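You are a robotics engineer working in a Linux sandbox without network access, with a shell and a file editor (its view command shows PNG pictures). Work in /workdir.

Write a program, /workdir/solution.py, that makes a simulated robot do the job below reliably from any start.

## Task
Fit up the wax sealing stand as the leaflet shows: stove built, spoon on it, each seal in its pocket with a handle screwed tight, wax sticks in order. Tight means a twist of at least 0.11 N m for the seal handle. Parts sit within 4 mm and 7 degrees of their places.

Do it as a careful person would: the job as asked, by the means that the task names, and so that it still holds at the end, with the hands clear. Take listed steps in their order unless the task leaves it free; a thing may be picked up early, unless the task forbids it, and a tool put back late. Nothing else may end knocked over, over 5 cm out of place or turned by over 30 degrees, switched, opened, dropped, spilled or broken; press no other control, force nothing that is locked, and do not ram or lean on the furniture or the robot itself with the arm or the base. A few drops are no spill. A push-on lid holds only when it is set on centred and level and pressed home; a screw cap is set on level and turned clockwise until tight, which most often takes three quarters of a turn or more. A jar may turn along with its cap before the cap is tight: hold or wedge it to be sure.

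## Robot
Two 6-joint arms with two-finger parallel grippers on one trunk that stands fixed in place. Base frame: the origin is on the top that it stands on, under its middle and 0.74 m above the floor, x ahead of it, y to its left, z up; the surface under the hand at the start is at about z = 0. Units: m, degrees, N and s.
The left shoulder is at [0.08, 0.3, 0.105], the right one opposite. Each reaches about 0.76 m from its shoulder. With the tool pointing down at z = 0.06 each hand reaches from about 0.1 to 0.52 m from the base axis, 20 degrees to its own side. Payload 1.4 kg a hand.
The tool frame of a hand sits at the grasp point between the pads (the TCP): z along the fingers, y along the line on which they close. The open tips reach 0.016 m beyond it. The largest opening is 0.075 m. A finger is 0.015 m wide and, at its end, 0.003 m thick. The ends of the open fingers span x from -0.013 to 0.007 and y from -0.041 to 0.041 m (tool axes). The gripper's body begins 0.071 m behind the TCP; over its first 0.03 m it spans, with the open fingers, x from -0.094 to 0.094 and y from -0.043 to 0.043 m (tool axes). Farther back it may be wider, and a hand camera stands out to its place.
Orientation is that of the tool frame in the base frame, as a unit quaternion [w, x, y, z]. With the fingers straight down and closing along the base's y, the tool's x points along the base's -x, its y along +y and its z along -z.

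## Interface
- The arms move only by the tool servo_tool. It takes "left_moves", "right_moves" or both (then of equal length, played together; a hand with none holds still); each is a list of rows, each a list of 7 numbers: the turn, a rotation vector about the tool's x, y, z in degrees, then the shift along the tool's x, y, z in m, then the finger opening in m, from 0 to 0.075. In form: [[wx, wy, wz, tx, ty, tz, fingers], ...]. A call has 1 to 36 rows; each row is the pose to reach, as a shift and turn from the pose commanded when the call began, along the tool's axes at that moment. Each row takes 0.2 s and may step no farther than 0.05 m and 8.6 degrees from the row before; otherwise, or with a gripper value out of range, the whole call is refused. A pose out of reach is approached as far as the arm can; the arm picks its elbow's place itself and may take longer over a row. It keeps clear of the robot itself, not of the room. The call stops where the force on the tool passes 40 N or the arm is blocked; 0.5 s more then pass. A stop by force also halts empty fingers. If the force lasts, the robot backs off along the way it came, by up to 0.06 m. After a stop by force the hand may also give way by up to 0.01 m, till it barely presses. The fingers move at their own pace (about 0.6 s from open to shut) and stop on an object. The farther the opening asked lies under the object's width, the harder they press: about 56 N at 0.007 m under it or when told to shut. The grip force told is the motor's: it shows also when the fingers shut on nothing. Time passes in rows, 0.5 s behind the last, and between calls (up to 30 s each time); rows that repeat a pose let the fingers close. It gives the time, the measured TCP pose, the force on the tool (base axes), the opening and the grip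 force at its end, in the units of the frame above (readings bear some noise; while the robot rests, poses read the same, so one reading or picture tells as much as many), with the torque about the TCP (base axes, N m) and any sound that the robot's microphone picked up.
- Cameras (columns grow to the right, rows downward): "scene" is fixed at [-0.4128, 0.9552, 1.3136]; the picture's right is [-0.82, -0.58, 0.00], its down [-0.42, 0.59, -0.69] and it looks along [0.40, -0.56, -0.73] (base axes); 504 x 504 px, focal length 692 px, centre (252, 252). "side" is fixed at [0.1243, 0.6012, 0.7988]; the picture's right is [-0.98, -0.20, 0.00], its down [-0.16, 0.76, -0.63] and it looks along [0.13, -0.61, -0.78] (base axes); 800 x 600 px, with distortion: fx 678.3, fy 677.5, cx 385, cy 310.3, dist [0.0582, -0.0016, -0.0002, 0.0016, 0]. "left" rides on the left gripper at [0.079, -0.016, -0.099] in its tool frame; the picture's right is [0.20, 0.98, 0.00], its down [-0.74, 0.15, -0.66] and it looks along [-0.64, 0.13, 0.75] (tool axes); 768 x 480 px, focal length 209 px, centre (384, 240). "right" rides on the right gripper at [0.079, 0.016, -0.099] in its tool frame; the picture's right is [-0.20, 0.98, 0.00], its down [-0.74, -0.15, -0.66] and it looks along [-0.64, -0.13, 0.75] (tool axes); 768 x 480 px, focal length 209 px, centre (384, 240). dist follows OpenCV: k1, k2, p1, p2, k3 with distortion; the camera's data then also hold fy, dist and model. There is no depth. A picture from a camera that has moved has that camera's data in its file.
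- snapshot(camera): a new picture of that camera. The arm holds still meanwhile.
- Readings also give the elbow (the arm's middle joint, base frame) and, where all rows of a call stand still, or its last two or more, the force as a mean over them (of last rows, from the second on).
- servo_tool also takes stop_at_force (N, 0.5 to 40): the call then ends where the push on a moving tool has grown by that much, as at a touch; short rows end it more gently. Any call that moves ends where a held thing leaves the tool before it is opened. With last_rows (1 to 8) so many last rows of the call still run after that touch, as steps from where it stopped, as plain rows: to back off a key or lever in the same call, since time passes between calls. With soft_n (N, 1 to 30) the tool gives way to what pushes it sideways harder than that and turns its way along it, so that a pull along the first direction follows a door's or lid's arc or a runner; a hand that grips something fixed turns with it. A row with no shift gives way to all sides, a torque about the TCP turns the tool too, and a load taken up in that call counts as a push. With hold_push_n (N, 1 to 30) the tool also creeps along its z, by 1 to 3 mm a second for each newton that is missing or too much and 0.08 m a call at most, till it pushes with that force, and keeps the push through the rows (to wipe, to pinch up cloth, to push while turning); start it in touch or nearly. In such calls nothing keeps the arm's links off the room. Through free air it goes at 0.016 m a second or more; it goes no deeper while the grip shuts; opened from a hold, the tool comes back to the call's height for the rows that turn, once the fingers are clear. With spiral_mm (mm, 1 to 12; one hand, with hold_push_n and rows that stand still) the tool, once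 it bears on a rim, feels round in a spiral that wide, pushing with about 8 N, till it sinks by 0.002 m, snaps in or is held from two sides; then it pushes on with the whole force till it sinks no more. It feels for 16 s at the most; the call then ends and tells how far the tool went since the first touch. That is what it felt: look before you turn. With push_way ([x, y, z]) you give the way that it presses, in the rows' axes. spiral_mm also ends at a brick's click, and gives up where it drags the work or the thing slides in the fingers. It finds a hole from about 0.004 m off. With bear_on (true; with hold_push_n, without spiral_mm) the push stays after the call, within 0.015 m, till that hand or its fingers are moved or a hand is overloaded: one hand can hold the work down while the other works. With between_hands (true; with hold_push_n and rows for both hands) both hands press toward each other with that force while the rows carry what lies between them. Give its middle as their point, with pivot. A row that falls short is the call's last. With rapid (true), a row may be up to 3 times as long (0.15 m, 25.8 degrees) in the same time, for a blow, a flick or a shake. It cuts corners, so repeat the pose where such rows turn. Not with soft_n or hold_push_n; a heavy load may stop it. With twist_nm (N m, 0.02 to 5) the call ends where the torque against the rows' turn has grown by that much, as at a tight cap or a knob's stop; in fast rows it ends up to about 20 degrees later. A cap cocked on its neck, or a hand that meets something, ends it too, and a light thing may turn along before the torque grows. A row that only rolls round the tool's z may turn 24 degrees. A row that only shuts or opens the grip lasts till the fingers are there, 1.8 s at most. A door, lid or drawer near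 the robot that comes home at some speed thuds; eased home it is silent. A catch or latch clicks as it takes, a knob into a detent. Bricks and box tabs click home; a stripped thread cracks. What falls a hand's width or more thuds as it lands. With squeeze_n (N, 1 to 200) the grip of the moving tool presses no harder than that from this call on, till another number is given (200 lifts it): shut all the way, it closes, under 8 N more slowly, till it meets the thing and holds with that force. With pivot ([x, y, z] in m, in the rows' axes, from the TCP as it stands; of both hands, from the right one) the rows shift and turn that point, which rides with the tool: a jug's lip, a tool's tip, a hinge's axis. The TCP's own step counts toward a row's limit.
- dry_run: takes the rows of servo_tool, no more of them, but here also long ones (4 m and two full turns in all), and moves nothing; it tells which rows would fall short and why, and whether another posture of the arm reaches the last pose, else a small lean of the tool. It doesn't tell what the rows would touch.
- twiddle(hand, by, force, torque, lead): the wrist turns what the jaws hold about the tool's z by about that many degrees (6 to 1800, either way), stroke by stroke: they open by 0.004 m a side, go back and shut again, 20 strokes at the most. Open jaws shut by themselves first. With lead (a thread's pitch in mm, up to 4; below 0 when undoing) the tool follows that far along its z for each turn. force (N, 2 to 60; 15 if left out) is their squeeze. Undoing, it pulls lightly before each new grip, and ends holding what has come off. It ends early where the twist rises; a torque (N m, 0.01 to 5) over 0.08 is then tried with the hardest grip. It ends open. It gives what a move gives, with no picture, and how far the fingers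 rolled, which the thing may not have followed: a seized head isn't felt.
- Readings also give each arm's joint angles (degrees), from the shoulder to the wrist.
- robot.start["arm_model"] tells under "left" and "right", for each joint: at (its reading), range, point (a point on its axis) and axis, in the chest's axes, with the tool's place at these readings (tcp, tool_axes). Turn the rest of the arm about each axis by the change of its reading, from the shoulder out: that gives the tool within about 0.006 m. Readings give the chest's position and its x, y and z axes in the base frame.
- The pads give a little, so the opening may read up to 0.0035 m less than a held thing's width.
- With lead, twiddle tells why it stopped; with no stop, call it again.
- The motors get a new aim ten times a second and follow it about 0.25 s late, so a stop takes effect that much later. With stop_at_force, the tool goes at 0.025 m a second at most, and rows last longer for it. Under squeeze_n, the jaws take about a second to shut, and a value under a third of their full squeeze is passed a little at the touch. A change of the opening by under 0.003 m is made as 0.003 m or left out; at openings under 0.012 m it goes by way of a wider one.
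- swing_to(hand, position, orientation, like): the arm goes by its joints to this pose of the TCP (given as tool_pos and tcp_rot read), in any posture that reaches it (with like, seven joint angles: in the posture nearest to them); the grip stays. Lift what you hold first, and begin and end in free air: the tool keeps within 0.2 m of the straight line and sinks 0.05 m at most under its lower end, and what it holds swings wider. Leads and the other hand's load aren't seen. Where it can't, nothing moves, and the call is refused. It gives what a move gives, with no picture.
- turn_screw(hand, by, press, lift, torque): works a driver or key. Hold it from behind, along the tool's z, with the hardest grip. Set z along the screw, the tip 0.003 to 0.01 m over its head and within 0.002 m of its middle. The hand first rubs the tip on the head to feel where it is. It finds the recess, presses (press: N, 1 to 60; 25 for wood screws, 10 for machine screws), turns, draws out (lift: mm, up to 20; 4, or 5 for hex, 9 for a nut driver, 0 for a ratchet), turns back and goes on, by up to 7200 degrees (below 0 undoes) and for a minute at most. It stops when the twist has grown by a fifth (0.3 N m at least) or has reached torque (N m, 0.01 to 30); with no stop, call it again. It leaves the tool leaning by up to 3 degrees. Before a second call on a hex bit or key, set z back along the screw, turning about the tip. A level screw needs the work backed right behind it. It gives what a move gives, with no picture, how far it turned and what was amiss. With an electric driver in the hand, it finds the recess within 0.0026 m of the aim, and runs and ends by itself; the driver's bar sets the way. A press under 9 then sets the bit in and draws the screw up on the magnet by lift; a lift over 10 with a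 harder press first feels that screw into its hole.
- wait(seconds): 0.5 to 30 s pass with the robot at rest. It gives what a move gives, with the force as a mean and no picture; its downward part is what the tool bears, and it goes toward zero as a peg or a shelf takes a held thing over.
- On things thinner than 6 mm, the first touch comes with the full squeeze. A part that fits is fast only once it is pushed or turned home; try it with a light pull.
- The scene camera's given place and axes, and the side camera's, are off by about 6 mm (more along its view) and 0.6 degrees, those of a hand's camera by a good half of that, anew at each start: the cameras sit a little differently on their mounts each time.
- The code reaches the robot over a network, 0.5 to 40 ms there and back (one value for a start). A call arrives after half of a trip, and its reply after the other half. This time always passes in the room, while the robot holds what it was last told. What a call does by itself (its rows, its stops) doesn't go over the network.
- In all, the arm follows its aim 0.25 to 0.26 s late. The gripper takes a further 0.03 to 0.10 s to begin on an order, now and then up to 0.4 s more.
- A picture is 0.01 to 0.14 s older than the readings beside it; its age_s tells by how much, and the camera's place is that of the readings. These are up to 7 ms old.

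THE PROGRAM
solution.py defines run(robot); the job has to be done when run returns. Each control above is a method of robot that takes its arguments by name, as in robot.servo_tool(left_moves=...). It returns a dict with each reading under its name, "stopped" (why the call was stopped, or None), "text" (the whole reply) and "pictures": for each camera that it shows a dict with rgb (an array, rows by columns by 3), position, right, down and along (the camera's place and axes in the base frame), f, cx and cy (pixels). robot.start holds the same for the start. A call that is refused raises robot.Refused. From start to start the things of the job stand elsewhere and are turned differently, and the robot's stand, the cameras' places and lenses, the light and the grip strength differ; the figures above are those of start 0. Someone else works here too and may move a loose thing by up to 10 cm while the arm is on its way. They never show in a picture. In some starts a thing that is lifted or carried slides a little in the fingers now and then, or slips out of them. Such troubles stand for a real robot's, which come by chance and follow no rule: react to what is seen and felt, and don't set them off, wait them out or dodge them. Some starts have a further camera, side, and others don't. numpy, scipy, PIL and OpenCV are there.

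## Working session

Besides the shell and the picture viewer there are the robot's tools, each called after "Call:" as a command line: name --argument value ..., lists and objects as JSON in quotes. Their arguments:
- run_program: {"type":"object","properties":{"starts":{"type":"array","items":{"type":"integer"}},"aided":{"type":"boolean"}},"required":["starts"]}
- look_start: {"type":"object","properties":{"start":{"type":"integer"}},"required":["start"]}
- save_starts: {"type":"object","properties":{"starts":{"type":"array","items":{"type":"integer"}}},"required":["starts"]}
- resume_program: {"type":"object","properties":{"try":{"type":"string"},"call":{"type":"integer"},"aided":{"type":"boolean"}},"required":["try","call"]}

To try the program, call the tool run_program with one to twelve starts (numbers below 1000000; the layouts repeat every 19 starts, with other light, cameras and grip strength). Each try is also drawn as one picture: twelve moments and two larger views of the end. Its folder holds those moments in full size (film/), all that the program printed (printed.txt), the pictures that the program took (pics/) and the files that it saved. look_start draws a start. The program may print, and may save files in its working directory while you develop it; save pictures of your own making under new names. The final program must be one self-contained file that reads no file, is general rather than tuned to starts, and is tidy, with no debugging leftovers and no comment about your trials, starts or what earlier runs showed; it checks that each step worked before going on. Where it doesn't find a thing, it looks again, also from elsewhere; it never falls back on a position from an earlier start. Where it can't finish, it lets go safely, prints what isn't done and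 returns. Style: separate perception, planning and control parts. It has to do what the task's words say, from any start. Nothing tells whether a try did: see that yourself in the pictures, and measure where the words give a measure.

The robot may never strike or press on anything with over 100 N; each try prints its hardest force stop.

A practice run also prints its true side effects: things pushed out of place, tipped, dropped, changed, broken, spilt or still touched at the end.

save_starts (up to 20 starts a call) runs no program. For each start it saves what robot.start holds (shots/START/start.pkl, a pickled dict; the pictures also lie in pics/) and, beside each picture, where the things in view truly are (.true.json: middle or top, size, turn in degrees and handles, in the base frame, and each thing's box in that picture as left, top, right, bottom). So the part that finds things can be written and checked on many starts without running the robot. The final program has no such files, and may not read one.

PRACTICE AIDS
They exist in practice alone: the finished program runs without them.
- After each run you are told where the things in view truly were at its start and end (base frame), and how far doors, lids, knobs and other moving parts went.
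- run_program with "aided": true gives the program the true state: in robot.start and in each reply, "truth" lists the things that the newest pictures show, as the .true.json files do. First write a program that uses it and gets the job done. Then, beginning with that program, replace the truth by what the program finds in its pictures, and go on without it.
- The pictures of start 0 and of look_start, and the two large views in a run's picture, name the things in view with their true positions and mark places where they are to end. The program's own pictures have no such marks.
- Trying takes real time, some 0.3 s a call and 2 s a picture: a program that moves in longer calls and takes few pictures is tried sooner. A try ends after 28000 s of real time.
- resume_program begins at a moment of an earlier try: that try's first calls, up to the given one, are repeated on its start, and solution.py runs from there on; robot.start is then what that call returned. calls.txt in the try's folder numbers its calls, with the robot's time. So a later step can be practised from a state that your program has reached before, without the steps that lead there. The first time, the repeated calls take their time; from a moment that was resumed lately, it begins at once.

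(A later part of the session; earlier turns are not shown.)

```bash
cd /workdir && cat src/00_head.py src/01_dev.py src/05_solid.py src/10_things.py
```

```text
"""Fit up the wax sealing stand as its leaflet shows.

All poses are 4x4 matrices in the cell frame: the origin lies on the table under the middle of the stand, x points
away from the robot, z up. Every hand-camera picture is located in that frame from the stand's edges and the board's
grid, which also calibrates the arms.

Parts of this file: geometry, the things of the job, perception, planning, control, the job's steps.
"""
import itertools
import re
from collections import Counter
from dataclasses import dataclass
from functools import cached_property
from operator import attrgetter, itemgetter

import cv2
import numpy as np
from scipy.linalg import block_diag
from scipy.spatial.transform import Rotation

# ======================================================================================================== geometry

X, Y, Z = np.eye(3)
rad, deg = np.radians, np.degrees


def unit(v):
    return v / (np.linalg.norm(v, axis=-1, keepdims=True) + 1e-12)


def wrap(angle, period=2 * np.pi):
    return (angle + period / 2) % period - period / 2


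def rot(vector):
    """Rotation matrices of one or many rotation vectors."""
    vector = np.asarray(vector, float)
    if vector.ndim == 1:
        return cv2.Rodrigues(vector)[0]
    angle, cross = np.linalg.norm(vector, axis=-1)[..., None, None], np.cross(np.eye(3), unit(vector)[..., None, :])
    return np.eye(3) + np.sin(angle) * cross + (1 - np.cos(angle)) * cross @ cross


def spin(axis, angle):
    return rot(np.multiply.outer(angle, axis))


def rotvec(matrix):
    return Rotation.from_matrix(matrix).as_rotvec()


def frame(position=(0, 0, 0), rotation=np.eye(3)):
    position, rotation = np.asarray(position, float), np.asarray(rotation, float)
    pose = np.zeros(np.broadcast_shapes(position.shape[:-1], rotation.shape[:-2]) + (4, 4))
    pose[..., :3, :3], pose[..., :3, 3], pose[..., 3, 3] = rotation, position, 1
    return pose


def level_frame(x, y, yaw):
    return frame((x, y, 0), spin(Z, yaw))


def inv(pose):
    return np.linalg.inv(pose)


def carry(pose, points):
    """Points given in a frame, seen from outside it."""
    origin = pose[..., None, :3, 3] if np.ndim(points) > 1 else pose[..., :3, 3]
    return np.asarray(points) @ np.swapaxes(pose[..., :3, :3], -1, -2) + origin


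def shifted(pose, offset):
    return frame(pose[..., :3, 3] + offset, pose[..., :3, :3])


def turned(pose, vector, about):
    return frame(about, rot(vector)) @ frame(-np.asarray(about)) @ pose


def nudged(pose, step):
    """The pose shifted by step[:3] and turned about its own origin by step[3:], both in outer axes."""
    return frame(pose[..., :3, 3] + step[:3], rot(step[3:]) @ pose[..., :3, :3])


def gap(pose, origin):
    """The step that nudges origin to pose."""
    return np.r_[pose[:3, 3] - origin[:3, 3], rotvec(pose[:3, :3] @ origin[:3, :3].T)]


def doubt(shift, turn, axes=np.eye(3), lever=(0, 0, 0)):
    """A pose's covariance from spreads (m, degrees) along axes, turning about a point at lever from its origin."""
    turns = axes * rad(turn)
    root = np.block([[axes * shift, np.cross(lever, turns.T).T], [np.zeros((3, 3)), turns]])
    return root @ root.T


def tool_pose(position, yaw=0.0, pitch=0.0, lean=0.0):
    """Fingers down; pitch swings them outward along the yaw direction, lean swings them sideways."""
    return frame(position, spin(Z, yaw) @ spin(X, lean) @ spin(Y, -np.asarray(pitch)) @ np.diag([-1.0, 1, -1]))


def heading(vector):
    return np.arctan2(vector[..., 1], vector[..., 0])


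def angle_between(a, b):
    return np.arccos(np.clip(np.sum(unit(a) * unit(b), axis=-1), -1, 1))


def turn_between(a, b):
    """The rotation vector that takes one direction to another by the shortest way."""
    return unit(np.cross(a, b)) * angle_between(a, b)


def off_line(points, start, end):
    """How far points are from the line between two ends."""
    way = end - start
    shares = np.sum((points - start) * way, -1, keepdims=True) / np.sum(way * way, -1, keepdims=True)
    return np.linalg.norm(points - start - shares.clip(0, 1) * way, axis=-1)


def ring(a, b=None, count=24, start=0.0):
    """Corners of a polygon on an ellipse, anticlockwise."""
    t = start + np.arange(count) * 2 * np.pi / count
    return np.c_[a * np.cos(t), (b or a) * np.sin(t)]


def rectangle(a, b=None):
    return np.array([[1, 1], [-1, 1], [-1, -1], [1, -1]]) * [a, b or a]


def at_height(corners, z):
    return np.c_[corners, np.full(len(corners), z)]


def along_edges(corners, step, closed=True, margin=0.0):
    """Points on a polyline's edges, about a step apart, and the directions there."""
    corners = np.asarray(corners, float)
    points, directions = [], []
    for a, b in zip(corners, np.roll(corners, -1, 0) if closed else corners[1:]):
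        direction = unit(b - a)
        a, b = a + margin * direction, b - margin * direction
        count = max(1, round(np.linalg.norm(b - a) / step))
        points.append(a + np.outer((np.arange(count) + 0.5) / count, b - a))
        directions.append(np.tile(direction, (count, 1)))
    return np.vstack(points), np.vstack(directions)


def log(*a):
    with open('my.txt','a') as f: print(*a,file=f)
def fmt(g): return ' '.join('%.1f'%v for v in g[:3]*1e3)+' | '+' '.join('%.1f'%v for v in deg(g[3:]))
def true_at(part,scene): return TRUE(part,scene)
def true_held(arm,pose): return HELD(arm,pose)
def now(job): return NOW(job)
def where():
    import traceback,sys
    return ' '.join('%s:%d'%(f.name,f.lineno) for f in traceback.extract_tb(sys.exc_info()[2]))
FORCE_WITNESS=False
np.set_printoptions(suppress=True,precision=1,linewidth=200)
TROUBLES=[]
def dev_cap(job):
    TROUBLES.append(1)
    if len(TROUBLES)>=7 or float(now(job).split('/')[0])>2100: raise RuntimeError('dev cap')
class Solid:
    """A stack of rings with equal corner counts, bottom to top; each pair of rings spans a convex piece."""

    def __init__(self, rings, marks=()):
        """Marks are further outlines on the top (+1) or bottom (-1) face, as (corners, face)."""
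        self.rings = np.array(rings, float)
        low, high = self.rings[:-1], self.rings[1:]
        sides = unit(np.cross(np.roll(high, -1, 1) - low, high - np.roll(low, -1, 1)))
        top = unit(np.cross(high[-1], np.roll(high[-1], -1, 0)).sum(0))
        normals = np.concatenate([sides, np.broadcast_to([top, -top], (len(sides), 2, 3))], 1)
        anchors = np.concatenate([low, high[:, :1], low[:, :1]], 1)
        self.planes = np.concatenate([normals, np.sum(normals * anchors, -1, keepdims=True)], -1)
        faces = np.concatenate([np.broadcast_to(-top, sides[:1].shape), sides, np.broadcast_to(top, sides[:1].shape)])
        edges = [(self.rings, np.roll(self.rings, -1, 1), faces[:-1], faces[1:]), (low, high, np.roll(sides, 1, 1), sides)]
        edges += [(corners, np.roll(corners, -1, 0), np.tile(face * top, (len(corners), 1)), 0 * corners)
                  for corners, face in marks]
        self.edges = np.concatenate([np.stack(group, -2).reshape(-1, 4, 3) for group in edges])

    def crosses(self, points, eye):
        """Whether the lines from points to an eye pass through this solid."""
        heights = points @ self.planes[..., :3].reshape(-1, 3).T - self.planes[..., 3].ravel() + 3e-4
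        rates = (eye - points) @ self.planes[..., :3].reshape(-1, 3).T
        shares = (-heights / np.where(rates == 0, 1e-12, rates)).reshape(len(points), *self.planes.shape[:2])
        leaving = rates.reshape(shares.shape) >= 0
        first, last = np.where(leaving, 0, shares).max(-1), np.where(leaving, shares, 1).min(-1)
        return (np.maximum(first, 0) < np.minimum(last, 1)).any(-1)

    def distance(self, points):
        """How far points are from this solid, at least; negative inside."""
        heights = points @ self.planes[..., :3].reshape(-1, 3).T - self.planes[..., 3].ravel()
        return heights.reshape(len(points), *self.planes.shape[:2]).max(-1).min(-1)


def prism(corners, bottom, top, marks=()):
    return Solid([at_height(corners, bottom), at_height(corners, top)], marks)


def lathe(profile, marks=(), count=20, pose=np.eye(4)):
    """A solid of revolution from pairs of height and radius."""
    return Solid([carry(pose, at_height(ring(radius, count=count), z)) for z, radius in profile], marks)


class Shape:
    """Solids that move as one, with points sampled on their edges."""

    def __init__(self, *solids):
        self.solids = solids
        self.corners = np.vstack([solid.rings.reshape(-1, 3) for solid in solids])
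        starts, ends, left, right = np.concatenate([solid.edges for solid in solids]).swapaxes(0, 1)
        lengths = np.linalg.norm(ends - starts, axis=1)
        counts = np.ceil(lengths / 0.003).astype(int)
        edge = np.repeat(np.arange(len(counts)), counts)
        shares = np.concatenate([(np.arange(count) + 0.5) / count for count in counts])
        self.points = starts[edge] + (ends - starts)[edge] * shares[:, None]
        self.directions, self.left, self.right = unit(ends - starts)[edge], left[edge], right[edge]
        self.sharp = np.sum(self.left * self.right, 1) < 0.65

    def crosses(self, points, eye):
        return np.any([solid.crosses(points, eye) for solid in self.solids], 0)

    def distance(self, points):
        return np.min([solid.distance(points) for solid in self.solids], 0)

    def outline(self, eye):
        """The edge points that show from an eye, and the edges' directions."""
        sights = eye - self.points
        left, right = np.sum(self.left * sights, 1) > 0, np.sum(self.right * sights, 1) > 0
        shown = (left != right) | (left & right & self.sharp)
        shown &= np.abs(np.sum(unit(sights) * self.directions, 1)) < 0.93
        shown[shown] = ~self.crosses(self.points[shown], eye)
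        return self.points[shown], self.directions[shown]


# =========================================================================================== the things of the job

STAND_AHEAD = np.array([0.38, 0.0])  # in the robot's frame: where the search for the stand begins
BOARD_TOP, STAND_TOP, RACK_TOP = 0.009, 0.039, 0.025
BOARD = rectangle(0.165, 0.38) + [-0.06, 0]
TABLE = rectangle(0.32, 0.53) + [-0.06, 0]  # as much of it as matters
STAND = rectangle(0.068, 0.14)
GRID = 0.02
STOVE = np.array([0.025, 0.04])
TRIPOD = ring(0.0265, count=3, start=rad(-90))
STICK_HOLES = {'red': np.array([-0.044, 0.112]), 'green': np.array([-0.044, 0.072]), 'blue': np.array([-0.044, 0.032])}
POCKETS = {'square': np.array([0.036, -0.04]), 'hexagon': np.array([0.036, -0.106]), 'oval': np.array([-0.032, -0.073])}
SEAL_FACES = {'square': rectangle(0.011), 'hexagon': ring(0.0145, count=6, start=rad(30)), 'oval': ring(0.01, 0.0165, 20)}
OPENINGS = ([ring(0.0195) + STOVE] + [1.03 * SEAL_FACES[name] + POCKETS[name] for name in POCKETS]
            + [ring(0.0042, count=8) + STOVE + hole for hole in TRIPOD]
            + [rectangle(0.0058) + hole for hole in STICK_HOLES.values()])
RACK_XS, LEG_RACK_Y, STICK_RACK_Y = (-0.03, 0.015, 0.06), 0.2, 0.265
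RACKS = [rectangle(0.058, 0.0131) + [0.015, y] for y in (LEG_RACK_Y, STICK_RACK_Y)]
LYING = frame(rotation=spin(Y, np.pi / 2))

STAND_SHAPE = Shape(prism(STAND, BOARD_TOP, STAND_TOP),
                    prism(ring(0.003, count=8) + [0.025, 0.12], STAND_TOP, 0.077),
                    prism(rectangle(0.011, 0.003) + [0.025, 0.12], 0.077, 0.083),
                    *[prism(rectangle(0.002, 0.003) + [x, 0.12], 0.083, 0.093) for x in (0.016, 0.034)])
FITTINGS_SHAPE = Shape(prism(rectangle(0.015, 0.008) + [-0.145, 0.1], 0, 0.015),
                       *[prism(rack, 0, RACK_TOP) for rack in RACKS],
                       *[prism(ring(0.003, count=6) + [x, -0.27], 0, 0.016) for x in (-0.06, 0, 0.06)])
BOARD_SHAPE = Shape(prism(BOARD, 0, BOARD_TOP), *FITTINGS_SHAPE.solids)
BOARD_LABEL = rectangle(0.02, 0.06) + [-0.205, 0.305]
LEAFLET_FOOT, LEAFLET_TOP, LEAFLET_BACK = np.array([0.12, 0, 0]), np.array([0.272, 0, 0.265]), 0.32
LEAFLET_WIDTH, LEAFLET_PLAY, LEAFLET_DRAWING = 0.42, 0.07, np.array([-0.172, -0.032])  # the dark view from above, in y
UNSEEN_SHAPE = Shape(prism(TABLE, 0, 0.036), prism(rectangle(0.058, 0.045) + [0.015, 0.233], 0, 0.1))
SURROUNDS_SHAPE = Shape(*[prism(rectangle(0.5, 0.05) + [-0.1, y], 0, 0.6) for y in (-0.63, 0.63)])  # never looked at
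ROBOT_SHAPE = Shape(prism(ring(0.06, count=12), 0, 0.07), prism(ring(0.03, count=8), 0, 0.5),
                    *[prism(rectangle(0.045, 0.1) + [0.06, y], 0, 0.02) for y in (-0.3, 0.3)],
                    *[prism(ring(0.06, count=8) + [0.065, y], 0, 0.15) for y in (-0.3, 0.3)])


def leaflet_shape(width):
    rows = np.linspace(LEAFLET_FOOT, LEAFLET_TOP, 40)
    return Shape(Solid([at_height(rectangle((LEAFLET_BACK - x) / 2, width / 2) + [(LEAFLET_BACK + x) / 2, 0], z)
                        for x, _, z in rows]))


# Colours against the board's, as the logarithms of red over green, green, and blue over green: means and spreads.
COLOURS = {'board': ([0, 0, 0], [0.06, 0.35, 0.06]), 'white': ([0.24, 0.45, -0.21], [0.06, 0.3, 0.08]),
           'walnut': ([0.49, -0.66, -0.37], [0.08, 0.35, 0.1]), 'brass': ([0.5, -0.2, -0.93], [0.16, 0.5, 0.28]),
           'copper': ([0.78, -0.5, -0.59], [0.2, 0.6, 0.19]), 'beech': ([0.45, 0.1, -0.48], [0.08, 0.3, 0.1]),
           'black': ([0.2, -0.75, -0.1], [0.06, 0.35, 0.06]), 'maroon': ([0.85, -0.75, -0.15], [0.18, 0.3, 0.09]),
           'red': ([1.34, -0.98, -0.14], [0.25, 0.35, 0.13]), 'green': ([-0.4, -0.51, -0.49], [0.26, 0.3, 0.12]),
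           'blue': ([-0.15, -0.51, 0.43], [0.19, 0.3, 0.14])}
AKIN = [{'red', 'maroon'}, {'copper', 'beech'}, {'copper', 'brass'}]  # easily taken for each other
TINT = {name: number for number, name in enumerate([*COLOURS, 'rim', 'hidden'])}

FULL_OPENING = 0.075
# A fingertip's outline as the hand camera sees it, and the finger's hull: tool x, distance outward of the pad, tool z.
FINGER_OUTLINE = 1e-3 * np.array([[-22.6, -0.4, -6.9], [-3.5, -0.9, 13.9], [6.5, -0.5, 14.9], [7.5, 1.7, 14.2],
                                  [7.6, 6.4, -12.5], [7.7, 16.3, -36.5]])
FINGER_HULLS = [1e-3 * np.array([[-3.5, 0, 14.5], [7.5, 0, 14.8], [7.5, 1.8, 14.4], [7.6, 6.4, -12.5], [7.6, 0, -12.5],
                                 [-27, 0, -12.5]]),
                1e-3 * np.array([[7.6, 6.4, -12.5], [7.6, 0, -12.5], [-27, 0, -12.5], [8, 0, -66], [8, 30, -66],
                                 [-70, 0, -66], [-70, 30, -66]])]
BODY_HULL = np.array(list(itertools.product((-0.08, 0.0), (-0.06, 0.06), (-0.064, -0.1))))


def on_finger(points, side, opening):
    return np.c_[points[:, 0], side * (points[:, 1] + opening / 2), points[:, 2]]


def finger_points(depths):
    """Points on a finger's pad and on its back, at depths along the tool's z."""
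    knots = [-0.066, -0.0365, -0.0125, 0.015]
    points = []
    for z in depths:
        rear, thick = np.interp(z, knots, [-0.07, -0.047, -0.027, -0.0035]), np.interp(z, knots, [0.03, 0.0163, 0.0064, 0.002])
        points += [(x, w, z) for x in np.linspace(rear, 0.0076, int((0.0076 - rear) / 0.007) + 2) for w in (0, thick)]
    return np.array(points)


def block_points(low, high, step=0.02):
    axes = [np.linspace(a, b, int((b - a) / step) + 2) for a, b in zip(low, high)]
    points = np.array(list(itertools.product(*axes)))
    return points[((points == low) | (points == high)).any(1)]


FINGER = finger_points([0.015, 0.01, 0.004, -0.003, -0.0125, -0.023, -0.0365, -0.05])
HAND = np.vstack([block_points([-0.09, -0.052, -0.1], [0.008, 0.052, -0.068]),
                  block_points([-0.074, -0.03, -0.19], [-0.014, 0.03, -0.12], 0.035),
                  block_points([0.068, -0.03, -0.128], [0.105, 0.03, -0.088], 0.025)])
WRIST = block_points([-0.03, -0.03, -0.03], [0.08, 0.03, 0.1], 0.04)
# Balls (x, y, z, radius) that the robot keeps clear of its own body: the camera, the gripper's body, the fingers.
HAND_BALLS = np.array([(0.088, 0, -0.107, 0.03)] + [(x, y, -0.08, 0.03) for x in (-0.085, -0.04, 0.005) for y in (-0.045, 0, 0.045)]
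                      + [(x, side * y, z, 0.005) for side in (-1, 1)
                         for x, y, z in [(0.005, 0.04, 0.012), (0.008, 0.05, -0.03), (-0.03, 0.045, -0.02)]])


@dataclass
class Grasps:
    tools: np.ndarray  # tool poses in the part's frame
    widths: np.ndarray
    costs: np.ndarray

    def __add__(self, other):
        return Grasps(*(np.concatenate(pair) for pair in zip(vars(self).values(), vars(other).values())))

    def __getitem__(self, index):
        return Grasps(self.tools[index], self.widths[index], self.costs[index])


def pinches(places, width, reach, rise, pitches=range(-20, 41, 10), cost=0.0):
    """Grasps at places whose y is the closing line and whose z is up. The fingertips come down to reach under a place,
    and the pads bear up to rise over it."""
    pad = finger_points(np.linspace(0.015, -0.03, 46))[::2]
    tools = []
    for pitch in rad(pitches):
        points = carry(tool_pose((0, 0, 0), 0, pitch), pad)
        bearing = points[points[:, 2] <= points[:, 2].min() + reach + rise]
        tools.append(tool_pose((-bearing[:, 0].mean(), 0, -reach - points[:, 2].min()), 0, pitch))
    tools = (np.reshape(places, (-1, 1, 4, 4)) @ np.array(tools)).reshape(-1, 4, 4)
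    return Grasps(tools, np.full(len(tools), width), np.full(len(tools), cost))


ROUND = 24  # so many turns stand for all turns of a round part


def turns(count, start=0.0):
    return frame(rotation=spin(Z, start + np.arange(count) * 2 * np.pi / count))


def raised(z):
    return frame((0, 0, z))


def sideways(count, start=0.0):
    """Places on a part that lies on its side, either way round."""
    return turns(count, start)[:, None] @ inv(LYING) @ turns(2)


@dataclass(eq=False)
class Kind:
    """A kind of part. Its frame lies at the middle of its foot, as it stands in the finished stand."""
    name: str
    shape: Shape
    symmetry: np.ndarray  # turns that leave it looking the same
    grasps: Grasps
    rests: np.ndarray     # its poses on level ground, the usual one first
    spots: np.ndarray     # points in it, each with the tint that shows there
    squeeze: float = 55
    rack: float = None    # the y of the rack in which it is stored
    roller: np.ndarray = None  # a point on the axis along its x about which it can roll between the pads

    @cached_property
    def middle(self):
        return carry(self.symmetry, (self.shape.corners.min(0) + self.shape.corners.max(0)) / 2).mean(0)

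    @cached_property
    def reach(self):
        """How far it stands out from each axis through its middle."""
        return np.linalg.norm(np.cross((self.shape.corners - self.middle)[:, None], np.eye(3)), axis=2).max(0)

    @property
    def stores(self):
        return frame(np.reshape([(x, self.rack, BOARD_TOP) for x in RACK_XS if self.rack], (-1, 3)))

    def nearest_up(self, poses):
        """The direction in the part that points up in the level rest nearest to each pose."""
        ups = poses[..., 2, :3]
        if len(self.symmetry) == ROUND:
            rests = carry(frame(rotation=spin(Z, heading(ups))), np.abs(self.rests[:, 2, :3]))
        else:
            rests = (self.rests[:, None] @ self.symmetry)[..., 2, :3].reshape(-1, 3) + 0 * ups[..., None, :]
        return np.take_along_axis(rests, np.sum(rests * ups[..., None, :], -1).argmax(-1)[..., None, None], -2)[..., 0, :]

    def doubt(self, pose, shift, turn):
        """The covariance of a pose, from spreads of the middle (m) and of the turns about it (degrees)."""
        return doubt(shift, turn, lever=pose[:3, :3] @ self.middle)

    def lean(self, poses):
        """How far poses are tilted out of a level rest."""
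        return angle_between(poses[..., 2, :3], self.nearest_up(poses))

    def aligned(self, pose, like):
        """Of the poses in which it looks as it does in one, the nearest to another."""
        turn = inv(pose) @ like
        angle = np.arctan2(turn[1, 0] - turn[0, 1], turn[0, 0] + turn[1, 1])
        left = 0 if len(self.symmetry) == ROUND else wrap(angle, 2 * np.pi / len(self.symmetry))
        return pose @ frame(rotation=spin(Z, angle - left))

    def near(self, pose, other, shift, turn):
        """Whether two poses agree within a shift of the middle and a turn in degrees."""
        miss = gap(self.aligned(pose, other) @ frame(self.middle), other @ frame(self.middle))
        return np.linalg.norm(miss[:3]) < shift and np.linalg.norm(miss[3:]) < rad(turn)


def resting(shape, *tilts):
    """Poses on the ground z = 0 with the middle over the origin, for turns given as rotation vectors in degrees."""
    middle, rotations = (shape.corners.min(0) + shape.corners.max(0)) / 2, rot(rad(tilts))
    return np.array([frame(np.r_[-(turn @ middle)[:2], -(shape.corners @ turn[2]).min()], turn) for turn in rotations])


def spots(**groups):
    return np.vstack([np.c_[points, np.full(len(points), TINT[colour])] for colour, points in groups.items()])


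def hoops(*profile, count=4):
    """Points on rings, given as pairs of height and radius."""
    return np.vstack([at_height(ring(radius, count=count, start=k), z) for k, (z, radius) in enumerate(profile)])


def tea_light():
    shape = Shape(lathe([(0, 0.019), (0.0148, 0.019)], count=28))
    return Kind('tea light', shape, turns(ROUND), pinches(raised(0.0128) @ turns(ROUND), 0.038, 0.004, 0.002),
                resting(shape, (0, 0, 0)), spots(white=hoops((0.0145, 0.0155), (0.0145, 0.008), count=7),
                                                 rim=hoops((0.0148, 0.0187), count=16)), 15)


def stove_leg():
    shape = Shape(lathe([(0, 0.004), (0.061, 0.004)], count=12),
                  lathe([(0.061, 0.0023), (0.065, 0.002), (0.069, 0.0005)], count=8))
    grasps = (pinches(raised(0.05) @ turns(ROUND), 0.008, 0.01, 0.01, range(0, 41, 10))
              + pinches(raised(0.048) @ sideways(ROUND), 0.008, 0.0032, 0.002, range(-40, 1, 10), 0.5))
    return Kind('stove leg', shape, turns(ROUND), grasps, resting(shape, (0, 90, 0), (0, 0, 0)),
                spots(brass=np.outer(np.linspace(0.003, 0.06, 16), Z)), rack=LEG_RACK_Y)


def stove_plate():
    corners = np.vstack([corner + 0.0077 * ring(1, count=12, start=heading(corner) - rad(60))[:5] for corner in TRIPOD])
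    holes = [ring(0.0132)] + [ring(0.0027, count=8) + corner for corner in TRIPOD]
    shape = Shape(prism(corners, 0, 0.008, [(at_height(hole, 0.008), 1) for hole in holes]))
    across = turns(3)[:, None] @ frame((0, -0.0066, 0.004)) @ turns(2)
    return Kind('stove plate', shape, turns(3), pinches(across, 0.055, 0.0032, 0.004, range(-10, 31, 10)),
                resting(shape, (0, 0, 0)), spots(black=at_height(along_edges(0.88 * corners, 0.009)[0], 0.006)))


def seal(name, count, width, start):
    shape = Shape(prism(SEAL_FACES[name], 0, 0.018), lathe([(0.018, 0.003), (0.027, 0.003)], count=10))
    grasps = (pinches(raised(0.014) @ turns(count, start), width, 0.004, 0.004)
              + pinches(raised(0.023) @ turns(ROUND), 0.006, 0.004, 0.004, range(-10, 31, 10), 0.6)
              + pinches(raised(0.012) @ sideways(count), np.ptp(SEAL_FACES[name][:, 1]), 0.004, 0.004, range(-50, -19, 10), 1))
    return Kind(f'{name} seal', shape, turns(count), grasps, resting(shape, (0, 0, 0), (0, 90, 0)),
                spots(brass=np.vstack([at_height(along_edges(0.8 * SEAL_FACES[name], 0.009)[0][::1 + 2 * (count == 2)], z)
                                       for z in (0.003, 0.016)] + [[0.021 * Z, 0.025 * Z]])))


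def seal_handle():
    profile = [(14, 7), (19, 6), (26, 6.7), (36, 8.9), (45, 11.6), (51, 12.9), (57, 13.1), (62.5, 12), (67.5, 9.2), (70.6, 4)]
    shape = Shape(lathe([(0, 0.008), (0.014, 0.008)], [(at_height(ring(0.004, count=10), 0), -1)], 16),
                  lathe(1e-3 * np.array(profile), count=16))
    grasps = (pinches(raised(0.055) @ turns(ROUND), 0.026, 0.008, 0.004, range(0, 41, 10))
              + pinches(raised(0.055) @ sideways(ROUND), 0.026, 0.008, 0.004, range(-40, 41, 10)))
    return Kind('seal handle', shape, turns(ROUND), grasps, resting(shape, (0, 84.5, 0), (0, 0, 0)),
                spots(brass=hoops((0.003, 0.005), (0.01, 0.005)),
                      maroon=hoops((0.02, 0.004), (0.032, 0.006), (0.044, 0.009), (0.055, 0.01), (0.066, 0.006))))


def melting_spoon():
    shape = Shape(lathe([(0, 0.004), (0.006, 0.0086), (0.012, 0.0107)]),
                  lathe([(0.012, 0.017), (0.0135, 0.017)], [(at_height(ring(0.0114), 0.0135), 1)]),
                  prism(rectangle(0.015, 0.0025) + [0.03, 0], 0.012, 0.0135),
                  lathe([(0.045, 0.0048), (0.048, 0.006), (0.098, 0.006), (0.102, 0.0036)], count=12,
                        pose=raised(0.0117) @ LYING))
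    along = frame([(x, 0, 0.0117) for x in (0.056, 0.064)])[:, None, None]
    rolls = frame(rotation=spin(X, rad(np.arange(-40, 41, 10))))[:, None]
    return Kind('melting spoon', shape, turns(1), pinches(along @ rolls @ turns(2), 0.012, 0.005, 0.002),
                resting(shape, (0, 3.4, 0)),
                spots(copper=np.vstack([hoops((0.013, 0.014), count=10), [(x, 0, 0.013) for x in (0.022, 0.03, 0.038)]]),
                      beech=carry(raised(0.0117) @ LYING, hoops(*[(z, 0.003) for z in np.linspace(0.049, 0.098, 7)], count=2))),
                roller=0.0117 * Z)


def wax_stick(colour):
    shape = Shape(prism(rectangle(0.0053), 0, 0.09))
    grasps = (pinches(raised(0.076) @ turns(4), 0.011, 0.01, 0.01, range(0, 41, 10))
              + pinches(raised(0.07) @ sideways(4), 0.011, 0.0045, 0.003, range(-40, 1, 10), 0.5))
    return Kind(f'{colour} wax stick', shape, turns(4), grasps, resting(shape, (0, 90, 0), (0, 0, 0)),
                spots(**{colour: np.vstack([at_height(rectangle(0.004), z) for z in np.linspace(0.02, 0.087, 5)])}), 25, STICK_RACK_Y)


TEA_LIGHT, LEG, PLATE, HANDLE, SPOON = tea_light(), stove_leg(), stove_plate(), seal_handle(), melting_spoon()
SEALS = {'square': seal('square', 4, 0.022, 0), 'hexagon': seal('hexagon', 6, 0.025, rad(30)),
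         'oval': seal('oval', 2, 0.02, rad(90))}
STICKS = {colour: wax_stick(colour) for colour in STICK_HOLES}


class Trouble(Exception):
    """A step did not go as planned."""


class Refusal(Trouble):
    """A move was not begun."""


class Impasse(Trouble):
    """A step could not be planned."""


@dataclass(eq=False)
class Seat:
    """A part's place in the stand's frame, and the way into it."""
    kind: Kind
    pose: np.ndarray
    depth: float         # how far the part sinks from the first touch on
    tilt: float = 0.0    # the lean at which its leading edge is slid home; negative where it goes over a stud
    leads: tuple = tuple(range(0, 360, 30))  # the directions in which it can be slid, in degrees
    thread: float = 0.0  # how far it is then screwed down
    covers: tuple = ()   # the seats that have to be filled first

    @property
    def doubt(self):
        return self.kind.doubt(self.pose, [0.0008, 0.0008, 0.0008 + self.thread / 4], [1.2, 1.2, 2])

    def snapped(self, pose):
        """The pose in this seat that a pose comes close to; None if there is none."""
        exact = self.kind.aligned(shifted(self.pose, np.clip(pose[2, 3] - self.pose[2, 3], -self.thread, 0) * Z), pose)
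        return exact if self.kind.near(pose, exact, 0.003, 5.5) else None


@dataclass(eq=False)
class Part:
    kind: Kind
    pose: np.ndarray = None   # in the cell, or in the stand's frame if it has a seat; None while it is held or lost
    doubt: np.ndarray = None  # that pose's covariance
    seat: Seat = None
    last: np.ndarray = None   # its pose in the cell when it was lost
    tight: bool = False


def sunk(kind, place, depth, tilt, *leads):
    return Seat(kind, frame((*place, STAND_TOP - depth)), depth, rad(tilt), *leads)


DIAGONALS = (45, 135, 225, 315)
THREAD_PITCH = 0.001


def leaflet_order():
    """The seats in the order in which the leaflet fills them; of the legs, the far one comes first."""
    stove = [sunk(TEA_LIGHT, STOVE, 0.006, 5)] + [sunk(LEG, STOVE + hole, 0.0195, 10) for hole in TRIPOD[[1, 0, 2]]]
    plate = Seat(PLATE, frame((*STOVE, 0.0808)), 0.008, covers=tuple(stove))
    seals = [sunk(SEALS[name], POCKETS[name], 0.0078, 8, leads)
             for name, leads in [('square', DIAGONALS), ('hexagon', range(30, 360, 60)), ('oval', (90, 270))]]
    handles = [Seat(HANDLE, seat.pose @ raised(0.0222), 0.0048, -rad(8), thread=0.004, covers=(seat,)) for seat in seals]
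    spoon = Seat(SPOON, frame((*STOVE, 0.0778), spin(X, rad(1.5)) @ spin(Z, np.pi / 2)), 0.011, covers=(plate,))
    sticks = [sunk(STICKS[colour], hole, 0.02, 8, DIAGONALS) for colour, hole in STICK_HOLES.items()]
    return [*stove, plate, *seals, *handles, spoon, *sticks]


SEATS = leaflet_order()
```

```bash
cd /workdir && cat src/20_picture.py src/30_fit.py
```

```text
# ====================================================================================================== perception

class Picture:
    """A hand camera's picture, with the camera's pose in the cell and in the tool."""

    def __init__(self, data, mount, opening):
        self.rgb = cv2.GaussianBlur(data['rgb'].astype(np.float32), (0, 0), 0.6)
        self.focal, self.centre = data['f'], np.array([data['cx'], data['cy']]) - 0.5
        self.size = np.array(self.rgb.shape[1::-1])
        self.mount, self.opening, self.pose = mount, opening, None
        self.blueness = (self.rgb[..., 2] - self.rgb[..., 0]) / (self.rgb.mean(2) + 10)
        self.brightness = np.log(self.rgb[..., 0] + self.rgb[..., 1] + 16)
        self.hand = np.zeros(self.rgb.shape[:2], np.uint8)
        for side, hull in itertools.product((-1, 1), FINGER_HULLS):
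            self.fill(self.hand, self.project(on_finger(hull, side, opening), mount))
        self.fill(self.hand, self.project(BODY_HULL, mount))
        self.free = cv2.erode(1 - self.hand, np.ones((9, 9)))

    @staticmethod
    def fill(mask, pixels):
        corners = np.clip(pixels * 16, -1e6, 1e6).round().astype(np.int32)
        cv2.fillConvexPoly(mask, cv2.convexHull(corners), 1, shift=4)

    def project(self, points, pose=None):
        pose = self.pose if pose is None else pose
        local = (points - pose[..., None, :3, 3]) @ pose[..., :3, :3]
        return self.focal * local[..., :2] / np.maximum(local[..., 2:], 1e-3) + self.centre

    def silhouette(self, bodies, pose=None):
        """The mask of the pixels that shapes at poses cover."""
        pose = self.pose if pose is None else pose
        mask = np.zeros_like(self.hand)
        for shape, place in bodies:
            for solid in shape.solids:
                corners = carry(place, solid.rings.reshape(-1, 3))
                if ((corners - pose[:3, 3]) @ pose[:3, 2]).max() > 0.01:
                    self.fill(mask, self.project(corners, pose))
        return mask

    def leave_out(self, hulls):
        """Take no notice of the pixels that some convex things cover."""
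        mask = np.zeros_like(self.hand)
        for hull in hulls:
            self.fill(mask, self.project(hull))
        self.free &= cv2.erode(1 - mask, np.ones((5, 5)))

    def patch(self, corners):
        """The mask of the pixels that a flat convex outline covers."""
        points, mask = along_edges(corners, 0.002)[0], np.zeros_like(self.hand)
        points = points[(points - self.pose[:3, 3]) @ self.pose[:3, 2] > 0.005]
        if len(points):
            self.fill(mask, self.project(points))
        return mask > 0

    @cached_property
    def tints(self):
        """Each pixel's colour class, and whether an edge runs there."""
        logs = np.log(self.rgb + 6)
        features = logs - logs[..., 1:2] * np.float32([1, 0, 1])
        board = self.patch(at_height(BOARD, BOARD_TOP)) & (self.blueness > 0.1) & (self.free > 0)
        features -= np.median(features[board] if board.any() else features[self.free > 0], 0)
        costs = [np.square((features - np.float32(mean)) / np.float32(spread)).sum(2) + np.float32(2 * np.log(spread).sum())
                 for mean, spread in COLOURS.values()]
        tints, edges = np.argmin(costs, 0), cv2.morphologyEx(self.brightness, cv2.MORPH_GRADIENT, np.ones((3, 3))) > 0.12
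        return np.where(edges & (tints == TINT['white']), TINT['rim'], tints).astype(np.uint8), edges

    def sharpness(self, points):
        """How well the picture shows some points: most of them, near, and from above."""
        rays = points - self.pose[:3, 3]
        shown = self.within(self.free, self.project(points)) & ~STAND_SHAPE.solids[0].crosses(points, self.pose[:3, 3])
        return shown.mean() ** 2 * np.sqrt(np.clip(-unit(rays)[:, 2], 0, 1)).mean() / np.linalg.norm(rays, axis=1).mean()

    def rays(self, pixels):
        return np.c_[(pixels - self.centre) / self.focal, np.ones(len(pixels))]

    def on_level(self, pixels, z):
        """Where the rays through pixels meet a level plane."""
        rays = self.rays(pixels) @ self.pose[:3, :3].T
        return self.pose[:3, 3] + rays * (z - self.pose[2, 3]) / np.minimum(rays[:, 2:], -1e-3)

    def within(self, mask, pixels):
        index = pixels.round().astype(int)
        inside = ((index > 4) & (index < self.size - 5)).all(1)
        inside[inside] = mask[index[inside, 1], index[inside, 0]] > 0
        return inside

    def shows(self, points, distance, poses=None):
        """Which points the camera sees from well above and within a distance, here or at each of other poses."""
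        poses = self.pose if poses is None else poses
        eyes = np.broadcast_to(poses[..., None, :3, 3], poses.shape[:-2] + points.shape)
        rays, pixels = points - eyes, self.project(points, poses)
        shown = (np.linalg.norm(rays, axis=-1) < distance) & (unit(rays)[..., 2] < -0.68)
        shown[shown] = self.within(cv2.erode(self.free, np.ones((31, 31)), borderValue=0), pixels[shown])
        if shown.any():
            shown[shown] = ~STAND_SHAPE.solids[0].crosses((eyes + rays)[shown], eyes[shown])
        return shown

    def edge_frames(self, points, directions, pose):
        """Pixels of edge points, the edges' directions in the picture, and pixels per metre along them."""
        pixels = self.project(points, pose)
        tangents = (self.project(points + 1e-4 * directions, pose) - pixels) / 1e-4
        return pixels, unit(tangents), np.linalg.norm(tangents, axis=1)

    def misfit(self, pose, points, seen, normals):
        """Pixel distances of points from their seen edges, and how a nudge of the camera changes them."""
        offsets = points - pose[:3, 3]
        local = offsets @ pose[:3, :3]
        plane = local[:, :2] / local[:, 2:]
        slope = np.c_[normals, -np.sum(normals * plane, 1)] * (self.focal / local[:, 2:]) @ pose[:3, :3].T
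        return np.sum((self.focal * plane + self.centre - seen) * normals, 1), -np.c_[slope, np.cross(offsets, slope)]


def sharpest(pictures, kind, pose):
    """The few pictures that show a part at a pose best."""
    return sorted(pictures, key=lambda picture: -picture.sharpness(carry(pose, kind.spots[:, :3])))[:4]


def normals_of(tangents):
    return np.c_[tangents[:, 1], -tangents[:, 0]]


def profiles(image, pixels, tangents, across, along=(-0.8, 0.0, 0.8)):
    """The image's values across edges, averaged along them: edge x place x channel."""
    along = np.broadcast_to(along, (len(pixels), np.shape(along)[-1]))
    places = (pixels[:, None, None] + tangents[:, None, None] * along[:, :, None, None]
              + normals_of(tangents)[:, None, None] * across[:, None]).astype(np.float32)
    values = cv2.remap(image, places.reshape(len(pixels), -1, 2), None, cv2.INTER_LINEAR, None, cv2.BORDER_REPLICATE)
    return values.reshape(places.shape[:3] + (-1,)).mean(1)


def peaks(places, strengths):
    """Place and height of each row's peak; the height is 0 where the row only rises toward an end."""
    k = np.clip(strengths.argmax(1), 1, strengths.shape[1] - 2)
    before, top, after = (strengths[np.arange(len(k)), k + i] for i in (-1, 0, 1))
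    fraction = np.clip(0.5 * (before - after) / np.minimum(before - 2 * top + after, -1e-9), -1, 1)
    return places[k] + fraction * (places[1] - places[0]), np.where(top >= np.maximum(before, after), top, 0)


def find_steps(image, pixels, tangents, reach, relative=True):
    """The strongest colour step across each predicted edge: its pixel and its strength."""
    across = np.arange(-reach - 1, reach + 1.01, 0.5)
    values = profiles(image, pixels, tangents, across)
    steps = np.linalg.norm(values[:, 2:] - values[:, :-2], axis=2)
    offsets, strengths = peaks(across[1:-1], steps / (values.mean((1, 2))[:, None] + 15) if relative else steps)
    return pixels + normals_of(tangents) * offsets[:, None], strengths


def find_lines(image, pixels, tangents, reach, lengths):
    """The brightest thin line across each predicted one: its pixel and its strength."""
    across = np.arange(-reach - 2.5, reach + 2.51, 0.5)
    values = profiles(image, pixels, tangents, across, np.outer(lengths, np.linspace(-0.5, 0.5, 11)))[..., 0]
    left, right = values[:, 4:-4] - values[:, :-8], values[:, 4:-4] - values[:, 8:]
    offsets, strengths = peaks(across[4:-4], 0.5 * np.minimum(left, right) + 0.25 * (left + right))
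    return pixels + normals_of(tangents) * offsets[:, None], strengths


def robust_weights(errors, reach):
    scale = max(reach, 0.4)
    return 1 / (1 + (errors / scale) ** 2) ** (2 if scale < 1 else 1) / max(scale, 0.6) ** 2


def fit_mount(pictures, mount):
    """Where the camera truly sits in the tool, from the outlines of the open fingers."""
    outlines = [along_edges(on_finger(FINGER_OUTLINE, side, pictures[0].opening)[::side], 0.003, False, 0.0005)
                for side in (-1, 1)]
    points, directions = (np.vstack(column) for column in zip(*outlines))
    mean = np.mean([picture.rgb for picture in pictures], 0)
    picture = pictures[0]

    def contrast(pose):
        pixels, tangents, _ = picture.edge_frames(points, directions, pose)
        values = profiles(mean, pixels, tangents, np.array([-2.5, 2.5]), [0.0])
        return np.minimum(np.linalg.norm(values[:, 0] - values[:, 1], axis=1), 30).sum()

    spread = np.linspace(-0.008, 0.008, 9)
    mount = max((shifted(mount, step) for step in itertools.product(spread, spread, 1.2 * spread)), key=contrast)
    for reach in (4, 3, 2, 2):
        pixels, tangents, _ = picture.edge_frames(points, directions, mount)
        seen, strengths = find_steps(mean, pixels, tangents, reach)
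        for _ in range(3):
            errors, slopes = picture.misfit(mount, points, seen, normals_of(tangents))
            weighted = slopes[:, :3].T * (robust_weights(errors, reach / 4) * (strengths > 0.04))
            mount = shifted(mount, -np.linalg.solve(weighted @ slopes[:, :3] + 1e4 * np.eye(3), weighted @ errors))
    return mount


class Landmarks:
    """The edges of the stand, the racks and the board and the board's grid lines, by which pictures are located.
    The stand is loose on the board, so its x, y and turn are estimated along with each picture."""

    OPENING, RIM, RACK, BORDER, LINE = range(5)

    def __init__(self):
        # Each group has its edges, its kind, and +1 or -1 if only the edges far from or near to the camera count.
        groups = [(along_edges(at_height(corners, STAND_TOP), 0.004), self.OPENING, 0) for corners in OPENINGS]
        groups.append((along_edges(at_height(STAND, STAND_TOP), 0.008, margin=0.01), self.RIM, 1))
        groups += [(along_edges(at_height(rack, z), 0.005, margin=0.002), self.RACK, side)
                   for rack in RACKS for z, side in [(RACK_TOP, 1), (BOARD_TOP, -1)]]
        groups.append((along_edges(at_height(BOARD, BOARD_TOP), 0.012), self.BORDER, 0))
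        xs, ys = np.arange(-0.21, 0.1, GRID), np.arange(-0.36, 0.37, GRID)
        lines = [[(x, ys[0]), (x, ys[-1])] for x in xs] + [[(xs[0], y), (xs[-1], y)] for y in ys]
        groups += [(along_edges(at_height(line, BOARD_TOP), GRID, False), self.LINE, 0) for line in lines]
        self.points, self.directions = (np.vstack([group[0][i] for group in groups]) for i in (0, 1))
        self.kinds, self.sides = (np.concatenate([np.full(len(group[0][0]), group[i]) for group in groups]) for i in (1, 2))
        self.stand, self.stand_doubt = np.zeros(3), np.zeros((3, 3))

    def doubt_stand(self, shift):
        self.stand_doubt = self.stand_doubt + np.diag([shift, shift, shift / 0.1]) ** 2

    def placed(self, stand):
        return np.where(self.kinds[:, None] <= self.RIM, carry(level_frame(*stand), self.points), self.points)

    def match(self, picture, pose, stand, reach, bare, mat):
        """Which landmarks are in view, the pixels where they are seen, their normals, and whether they were found."""
        points, kinds = self.placed(stand), self.kinds
        pixels, tangents, scale = picture.edge_frames(points, self.directions, pose)
        rays = points - pose[:3, 3]
        distance = np.linalg.norm(rays, axis=1)
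        crossing = pose[:3, 3] + rays * (STAND_TOP - pose[2, 3]) / np.minimum(rays[:, 2:], -1e-3)
        behind = (np.abs(carry(inv(level_frame(*stand)), [crossing, points])[..., :2]) < STAND[0]).all(2).any(0)
        across = np.cross(self.directions, Z)
        spacing = np.abs(np.sum((picture.project(points + GRID * across, pose) - pixels) * normals_of(tangents), 1))
        usable = (picture.within(bare, pixels) & (rays @ pose[:3, 2] > 0.02) & (distance < 0.4)
                  & (-rays[:, 2] > 0.2 * distance) & ~(behind & (kinds > self.RIM)) & (self.sides * np.sum(rays * across, 1) >= 0)
                  & ((kinds != self.LINE) | (picture.within(mat, pixels) & (spacing > max(8, 2 * reach)))))
        seen, found = pixels.copy(), np.zeros(len(points), bool)
        chosen = usable & (kinds <= self.RACK)
        if chosen.any():
            seen[chosen], strengths = find_steps(picture.rgb, pixels[chosen], tangents[chosen], reach)
            found[chosen] = strengths > 0.08
        chosen = usable & (kinds == self.BORDER)
        if chosen.any():
            seen[chosen], strengths = find_steps(picture.blueness, pixels[chosen], tangents[chosen], reach, False)
            found[chosen] = strengths > 0.04
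        chosen = usable & (kinds == self.LINE)
        if chosen.any():
            seen[chosen], strengths = find_lines(picture.brightness, pixels[chosen], tangents[chosen], reach,
                                                 0.75 * GRID * scale[chosen])
            found[chosen] = (strengths > 0.006) & (strengths < 0.2)
        return usable, seen[usable], normals_of(tangents[usable]), found[usable]

    def locate(self, picture, guess, covariance, bodies):
        """The step from the guess to the camera's pose and the information on it; None if too few landmarks agree."""
        bare = picture.free & cv2.erode(1 - picture.silhouette(bodies, guess), np.ones((7, 7)))
        mat = cv2.erode((picture.blueness > 0.12).astype(np.uint8), np.ones((7, 7)))
        self.doubt_stand(0.0001)
        covariance = block_diag(covariance, self.stand_doubt)
        stiffness, draws = np.linalg.inv(covariance), np.random.default_rng(0)
        vague = np.diag(covariance) @ np.repeat([1, 0.04, 0.5, 0], [3, 3, 2, 1]) > 0.004 ** 2
        results = []
        for attempt in range(12 if vague else 1):
            step = draws.multivariate_normal(np.zeros(9), covariance) * (attempt > 0)
            for reach in (8, 6, 4, 3, 3) if vague else (5, 3, 2):
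                usable, seen, normals, found = self.match(picture, nudged(guess, step[:6]), self.stand + step[6:],
                                                          reach, bare, mat)
                for scale in (reach / 2, reach / 4, reach / 6):
                    points, kinds = self.placed(self.stand + step[6:])[usable], self.kinds[usable]
                    errors, slopes = picture.misfit(nudged(guess, step[:6]), points, seen, normals)
                    by_stand = -np.c_[slopes[:, :2], np.cross(points, slopes[:, :3])[:, 2]]
                    slopes = np.c_[slopes, by_stand * (kinds[:, None] <= self.RIM)]
                    weighted = slopes.T * (robust_weights(errors, scale) * found / 4)
                    information = weighted @ slopes
                    step = step - np.linalg.solve(information + stiffness, weighted @ errors + stiffness @ step)
            counts = np.bincount(kinds[found & (np.abs(errors) < 0.7)], minlength=5)
            results.append((counts @ [2, 2, 2, 2, 1] - 2 * step @ stiffness @ step, step, information + stiffness, counts))
        _, step, information, picture.counts = max(results, key=lambda result: result[0])
        if picture.counts.sum() < 30:
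            return None
        left = np.linalg.inv(information)
        self.stand, self.stand_doubt = self.stand + step[6:], left[6:, 6:]
        return step[:6], np.linalg.inv(left[:6, :6]) - stiffness[:6, :6]

    @staticmethod
    def search(picture, guess, spread):
        """A rough camera pose, from the patches of brown stand and blue board alone."""
        pixels = np.mgrid[0:picture.size[0]:9, 0:picture.size[1]:9].reshape(2, -1).T
        rays = picture.rays(pixels)
        keep = picture.within(picture.free, pixels) & (unit(rays) @ guess[2, :3] < -0.35)
        rays, blueness = rays[keep], picture.blueness[pixels[keep, 1], pixels[keep, 0]]
        blue, brown = blueness > 0.1, blueness < -0.3

        def agreement(step):
            pose = nudged(guess, step)
            directions = rays @ pose[:3, :3].T
            slopes = directions[:, :2] / directions[:, 2:]
            top, foot = (pose[:2, 3] + slopes * (z - pose[2, 3]) for z in (STAND_TOP, BOARD_TOP))
            stand = (np.abs(top) < STAND[0]).all(1) | (np.abs(foot) < STAND[0]).all(1)
            board = ((foot < BOARD[0]) & (foot > BOARD[2])).all(1) & ~stand
            return (np.sum(board == blue) + np.sum(stand == brown)) / (2 * len(rays))

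        draws, mean, covariance = np.random.default_rng(0), np.zeros(6), np.diag(np.square(spread))
        for _ in range(14):
            steps = draws.multivariate_normal(mean, covariance, 250)
            scores = np.array([agreement(step) - 0.001 * np.sum((step / spread) ** 2) for step in steps])
            elite = steps[np.argsort(-scores)[:30]]
            mean, covariance = elite.mean(0), 0.25 * covariance + np.cov(elite.T)
        return nudged(guess, mean), agreement(mean)


def match_edges(shape, pose, picture, camera, reach, screens):
    """A shape's edge points in view, the pixels where they are seen, their normals and their strengths."""
    points, directions = shape.outline(carry(inv(pose), camera[:3, 3]))
    outer = carry(pose, points)
    pixels, tangents, _ = picture.edge_frames(outer, directions @ pose[:3, :3].T, camera)
    shown = picture.within(picture.free, pixels) & ((outer - camera[:3, 3]) @ camera[:3, 2] > 0.02)
    for screen, place in screens:
        if shown.any():
            shown[shown] = ~screen.crosses(carry(inv(place), outer[shown]), carry(inv(place), camera[:3, 3]))
    if not shown.any():
        return points[shown], pixels[shown], pixels[shown], np.zeros(0)
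    seen, strengths = find_steps(picture.rgb, pixels[shown], tangents[shown], reach)
    return points[shown], seen, normals_of(tangents[shown]), strengths


BORNE_OUT = 0.32  # the least support that a part has where it truly is


@dataclass
class Fit:
    pose: np.ndarray
    covariance: np.ndarray
    count: int      # edge points in view
    support: float  # the share of them that the pictures bear out


def fit_shape(shape, guess, covariance, views, screens=(), play=0.0005, reaches=(4, 3, 2, 1.5), start=None):
    """Fit a shape's edges to views, given as pictures with camera poses that may each be off by some play.
    Screens are shapes that may hide it."""
    stiffness = block_diag(np.linalg.inv(covariance), np.eye(3 * len(views)) / play ** 2)
    pose, offsets = guess if start is None else start, np.zeros((len(views), 3))
    for reach in reaches:
        matches = [match_edges(shape, pose, picture, shifted(camera, offset), reach, screens)
                   for (picture, camera), offset in zip(views, offsets)]
        levers, strengths = np.vstack([match[0] for match in matches]), np.concatenate([match[3] for match in matches])
        for scale in (reach / 2, reach / 3, reach / 4):
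            errors, slopes = zip(*[picture.misfit(shifted(camera, offset), carry(pose, points), seen, normals)
                                   for (picture, camera), offset, (points, seen, normals, _) in zip(views, offsets, matches)])
            errors, by_views, slopes = np.concatenate(errors), block_diag(*[s[:, :3] for s in slopes]), -np.vstack(slopes)[:, :3]
            slopes = np.c_[slopes, np.cross(levers @ pose[:3, :3].T, slopes), by_views]
            weighted = slopes.T * (robust_weights(errors, scale) * np.clip(strengths / 0.15 - 0.3, 0, 1) / 6)
            left = np.linalg.inv(weighted @ slopes + stiffness)
            step = -left @ (weighted @ errors + stiffness @ np.r_[gap(pose, guess), offsets.ravel()])
            pose, offsets = nudged(pose, step[:6]), offsets + step[6:].reshape(-1, 3)
    borne_out = np.clip(strengths / 0.1 - 0.4, 0, 1) * np.exp(-(errors / 0.9) ** 2)
    return Fit(pose, left[:6, :6], len(errors), borne_out.sum() / (len(errors) + 3))


def fit_in_hand(kind, pose, views, screens, tries):
    """Two fits of a held part, all in the tool's frame: where it was, and the best of some tries as if it had slid."""
    def attempt(slide, turn, **options):
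        covariance = doubt([slide, 0.0003, slide], [0.5, turn, 0.5], lever=-pose[:3, 3])
        if kind.roller is not None:
            covariance += doubt([0] * 3, [2 * turn, 0, 0], pose[:3, :3], pose[:3, :3] @ kind.roller)
        if options:
            step = draws.multivariate_normal(np.zeros(6), covariance / 2)
            options['start'] = nudged(options['start'], step * draws.choice([0.4, 1]))
        return fit_shape(kind.shape, pose, covariance, views, screens, 0.0001, **options)

    kept = best = attempt(0.0007, 1.5)
    draws = np.random.default_rng(0)
    for _ in range(tries * (kept.support < 0.75)):
        fit = attempt(0.004, 8, start=best.pose, reaches=(8, 5, 3, 2, 1.5)[draws.integers(3):])
        best = fit if fit.support > best.support and fit.count > 0.7 * kept.count else best
    return kept, best
```

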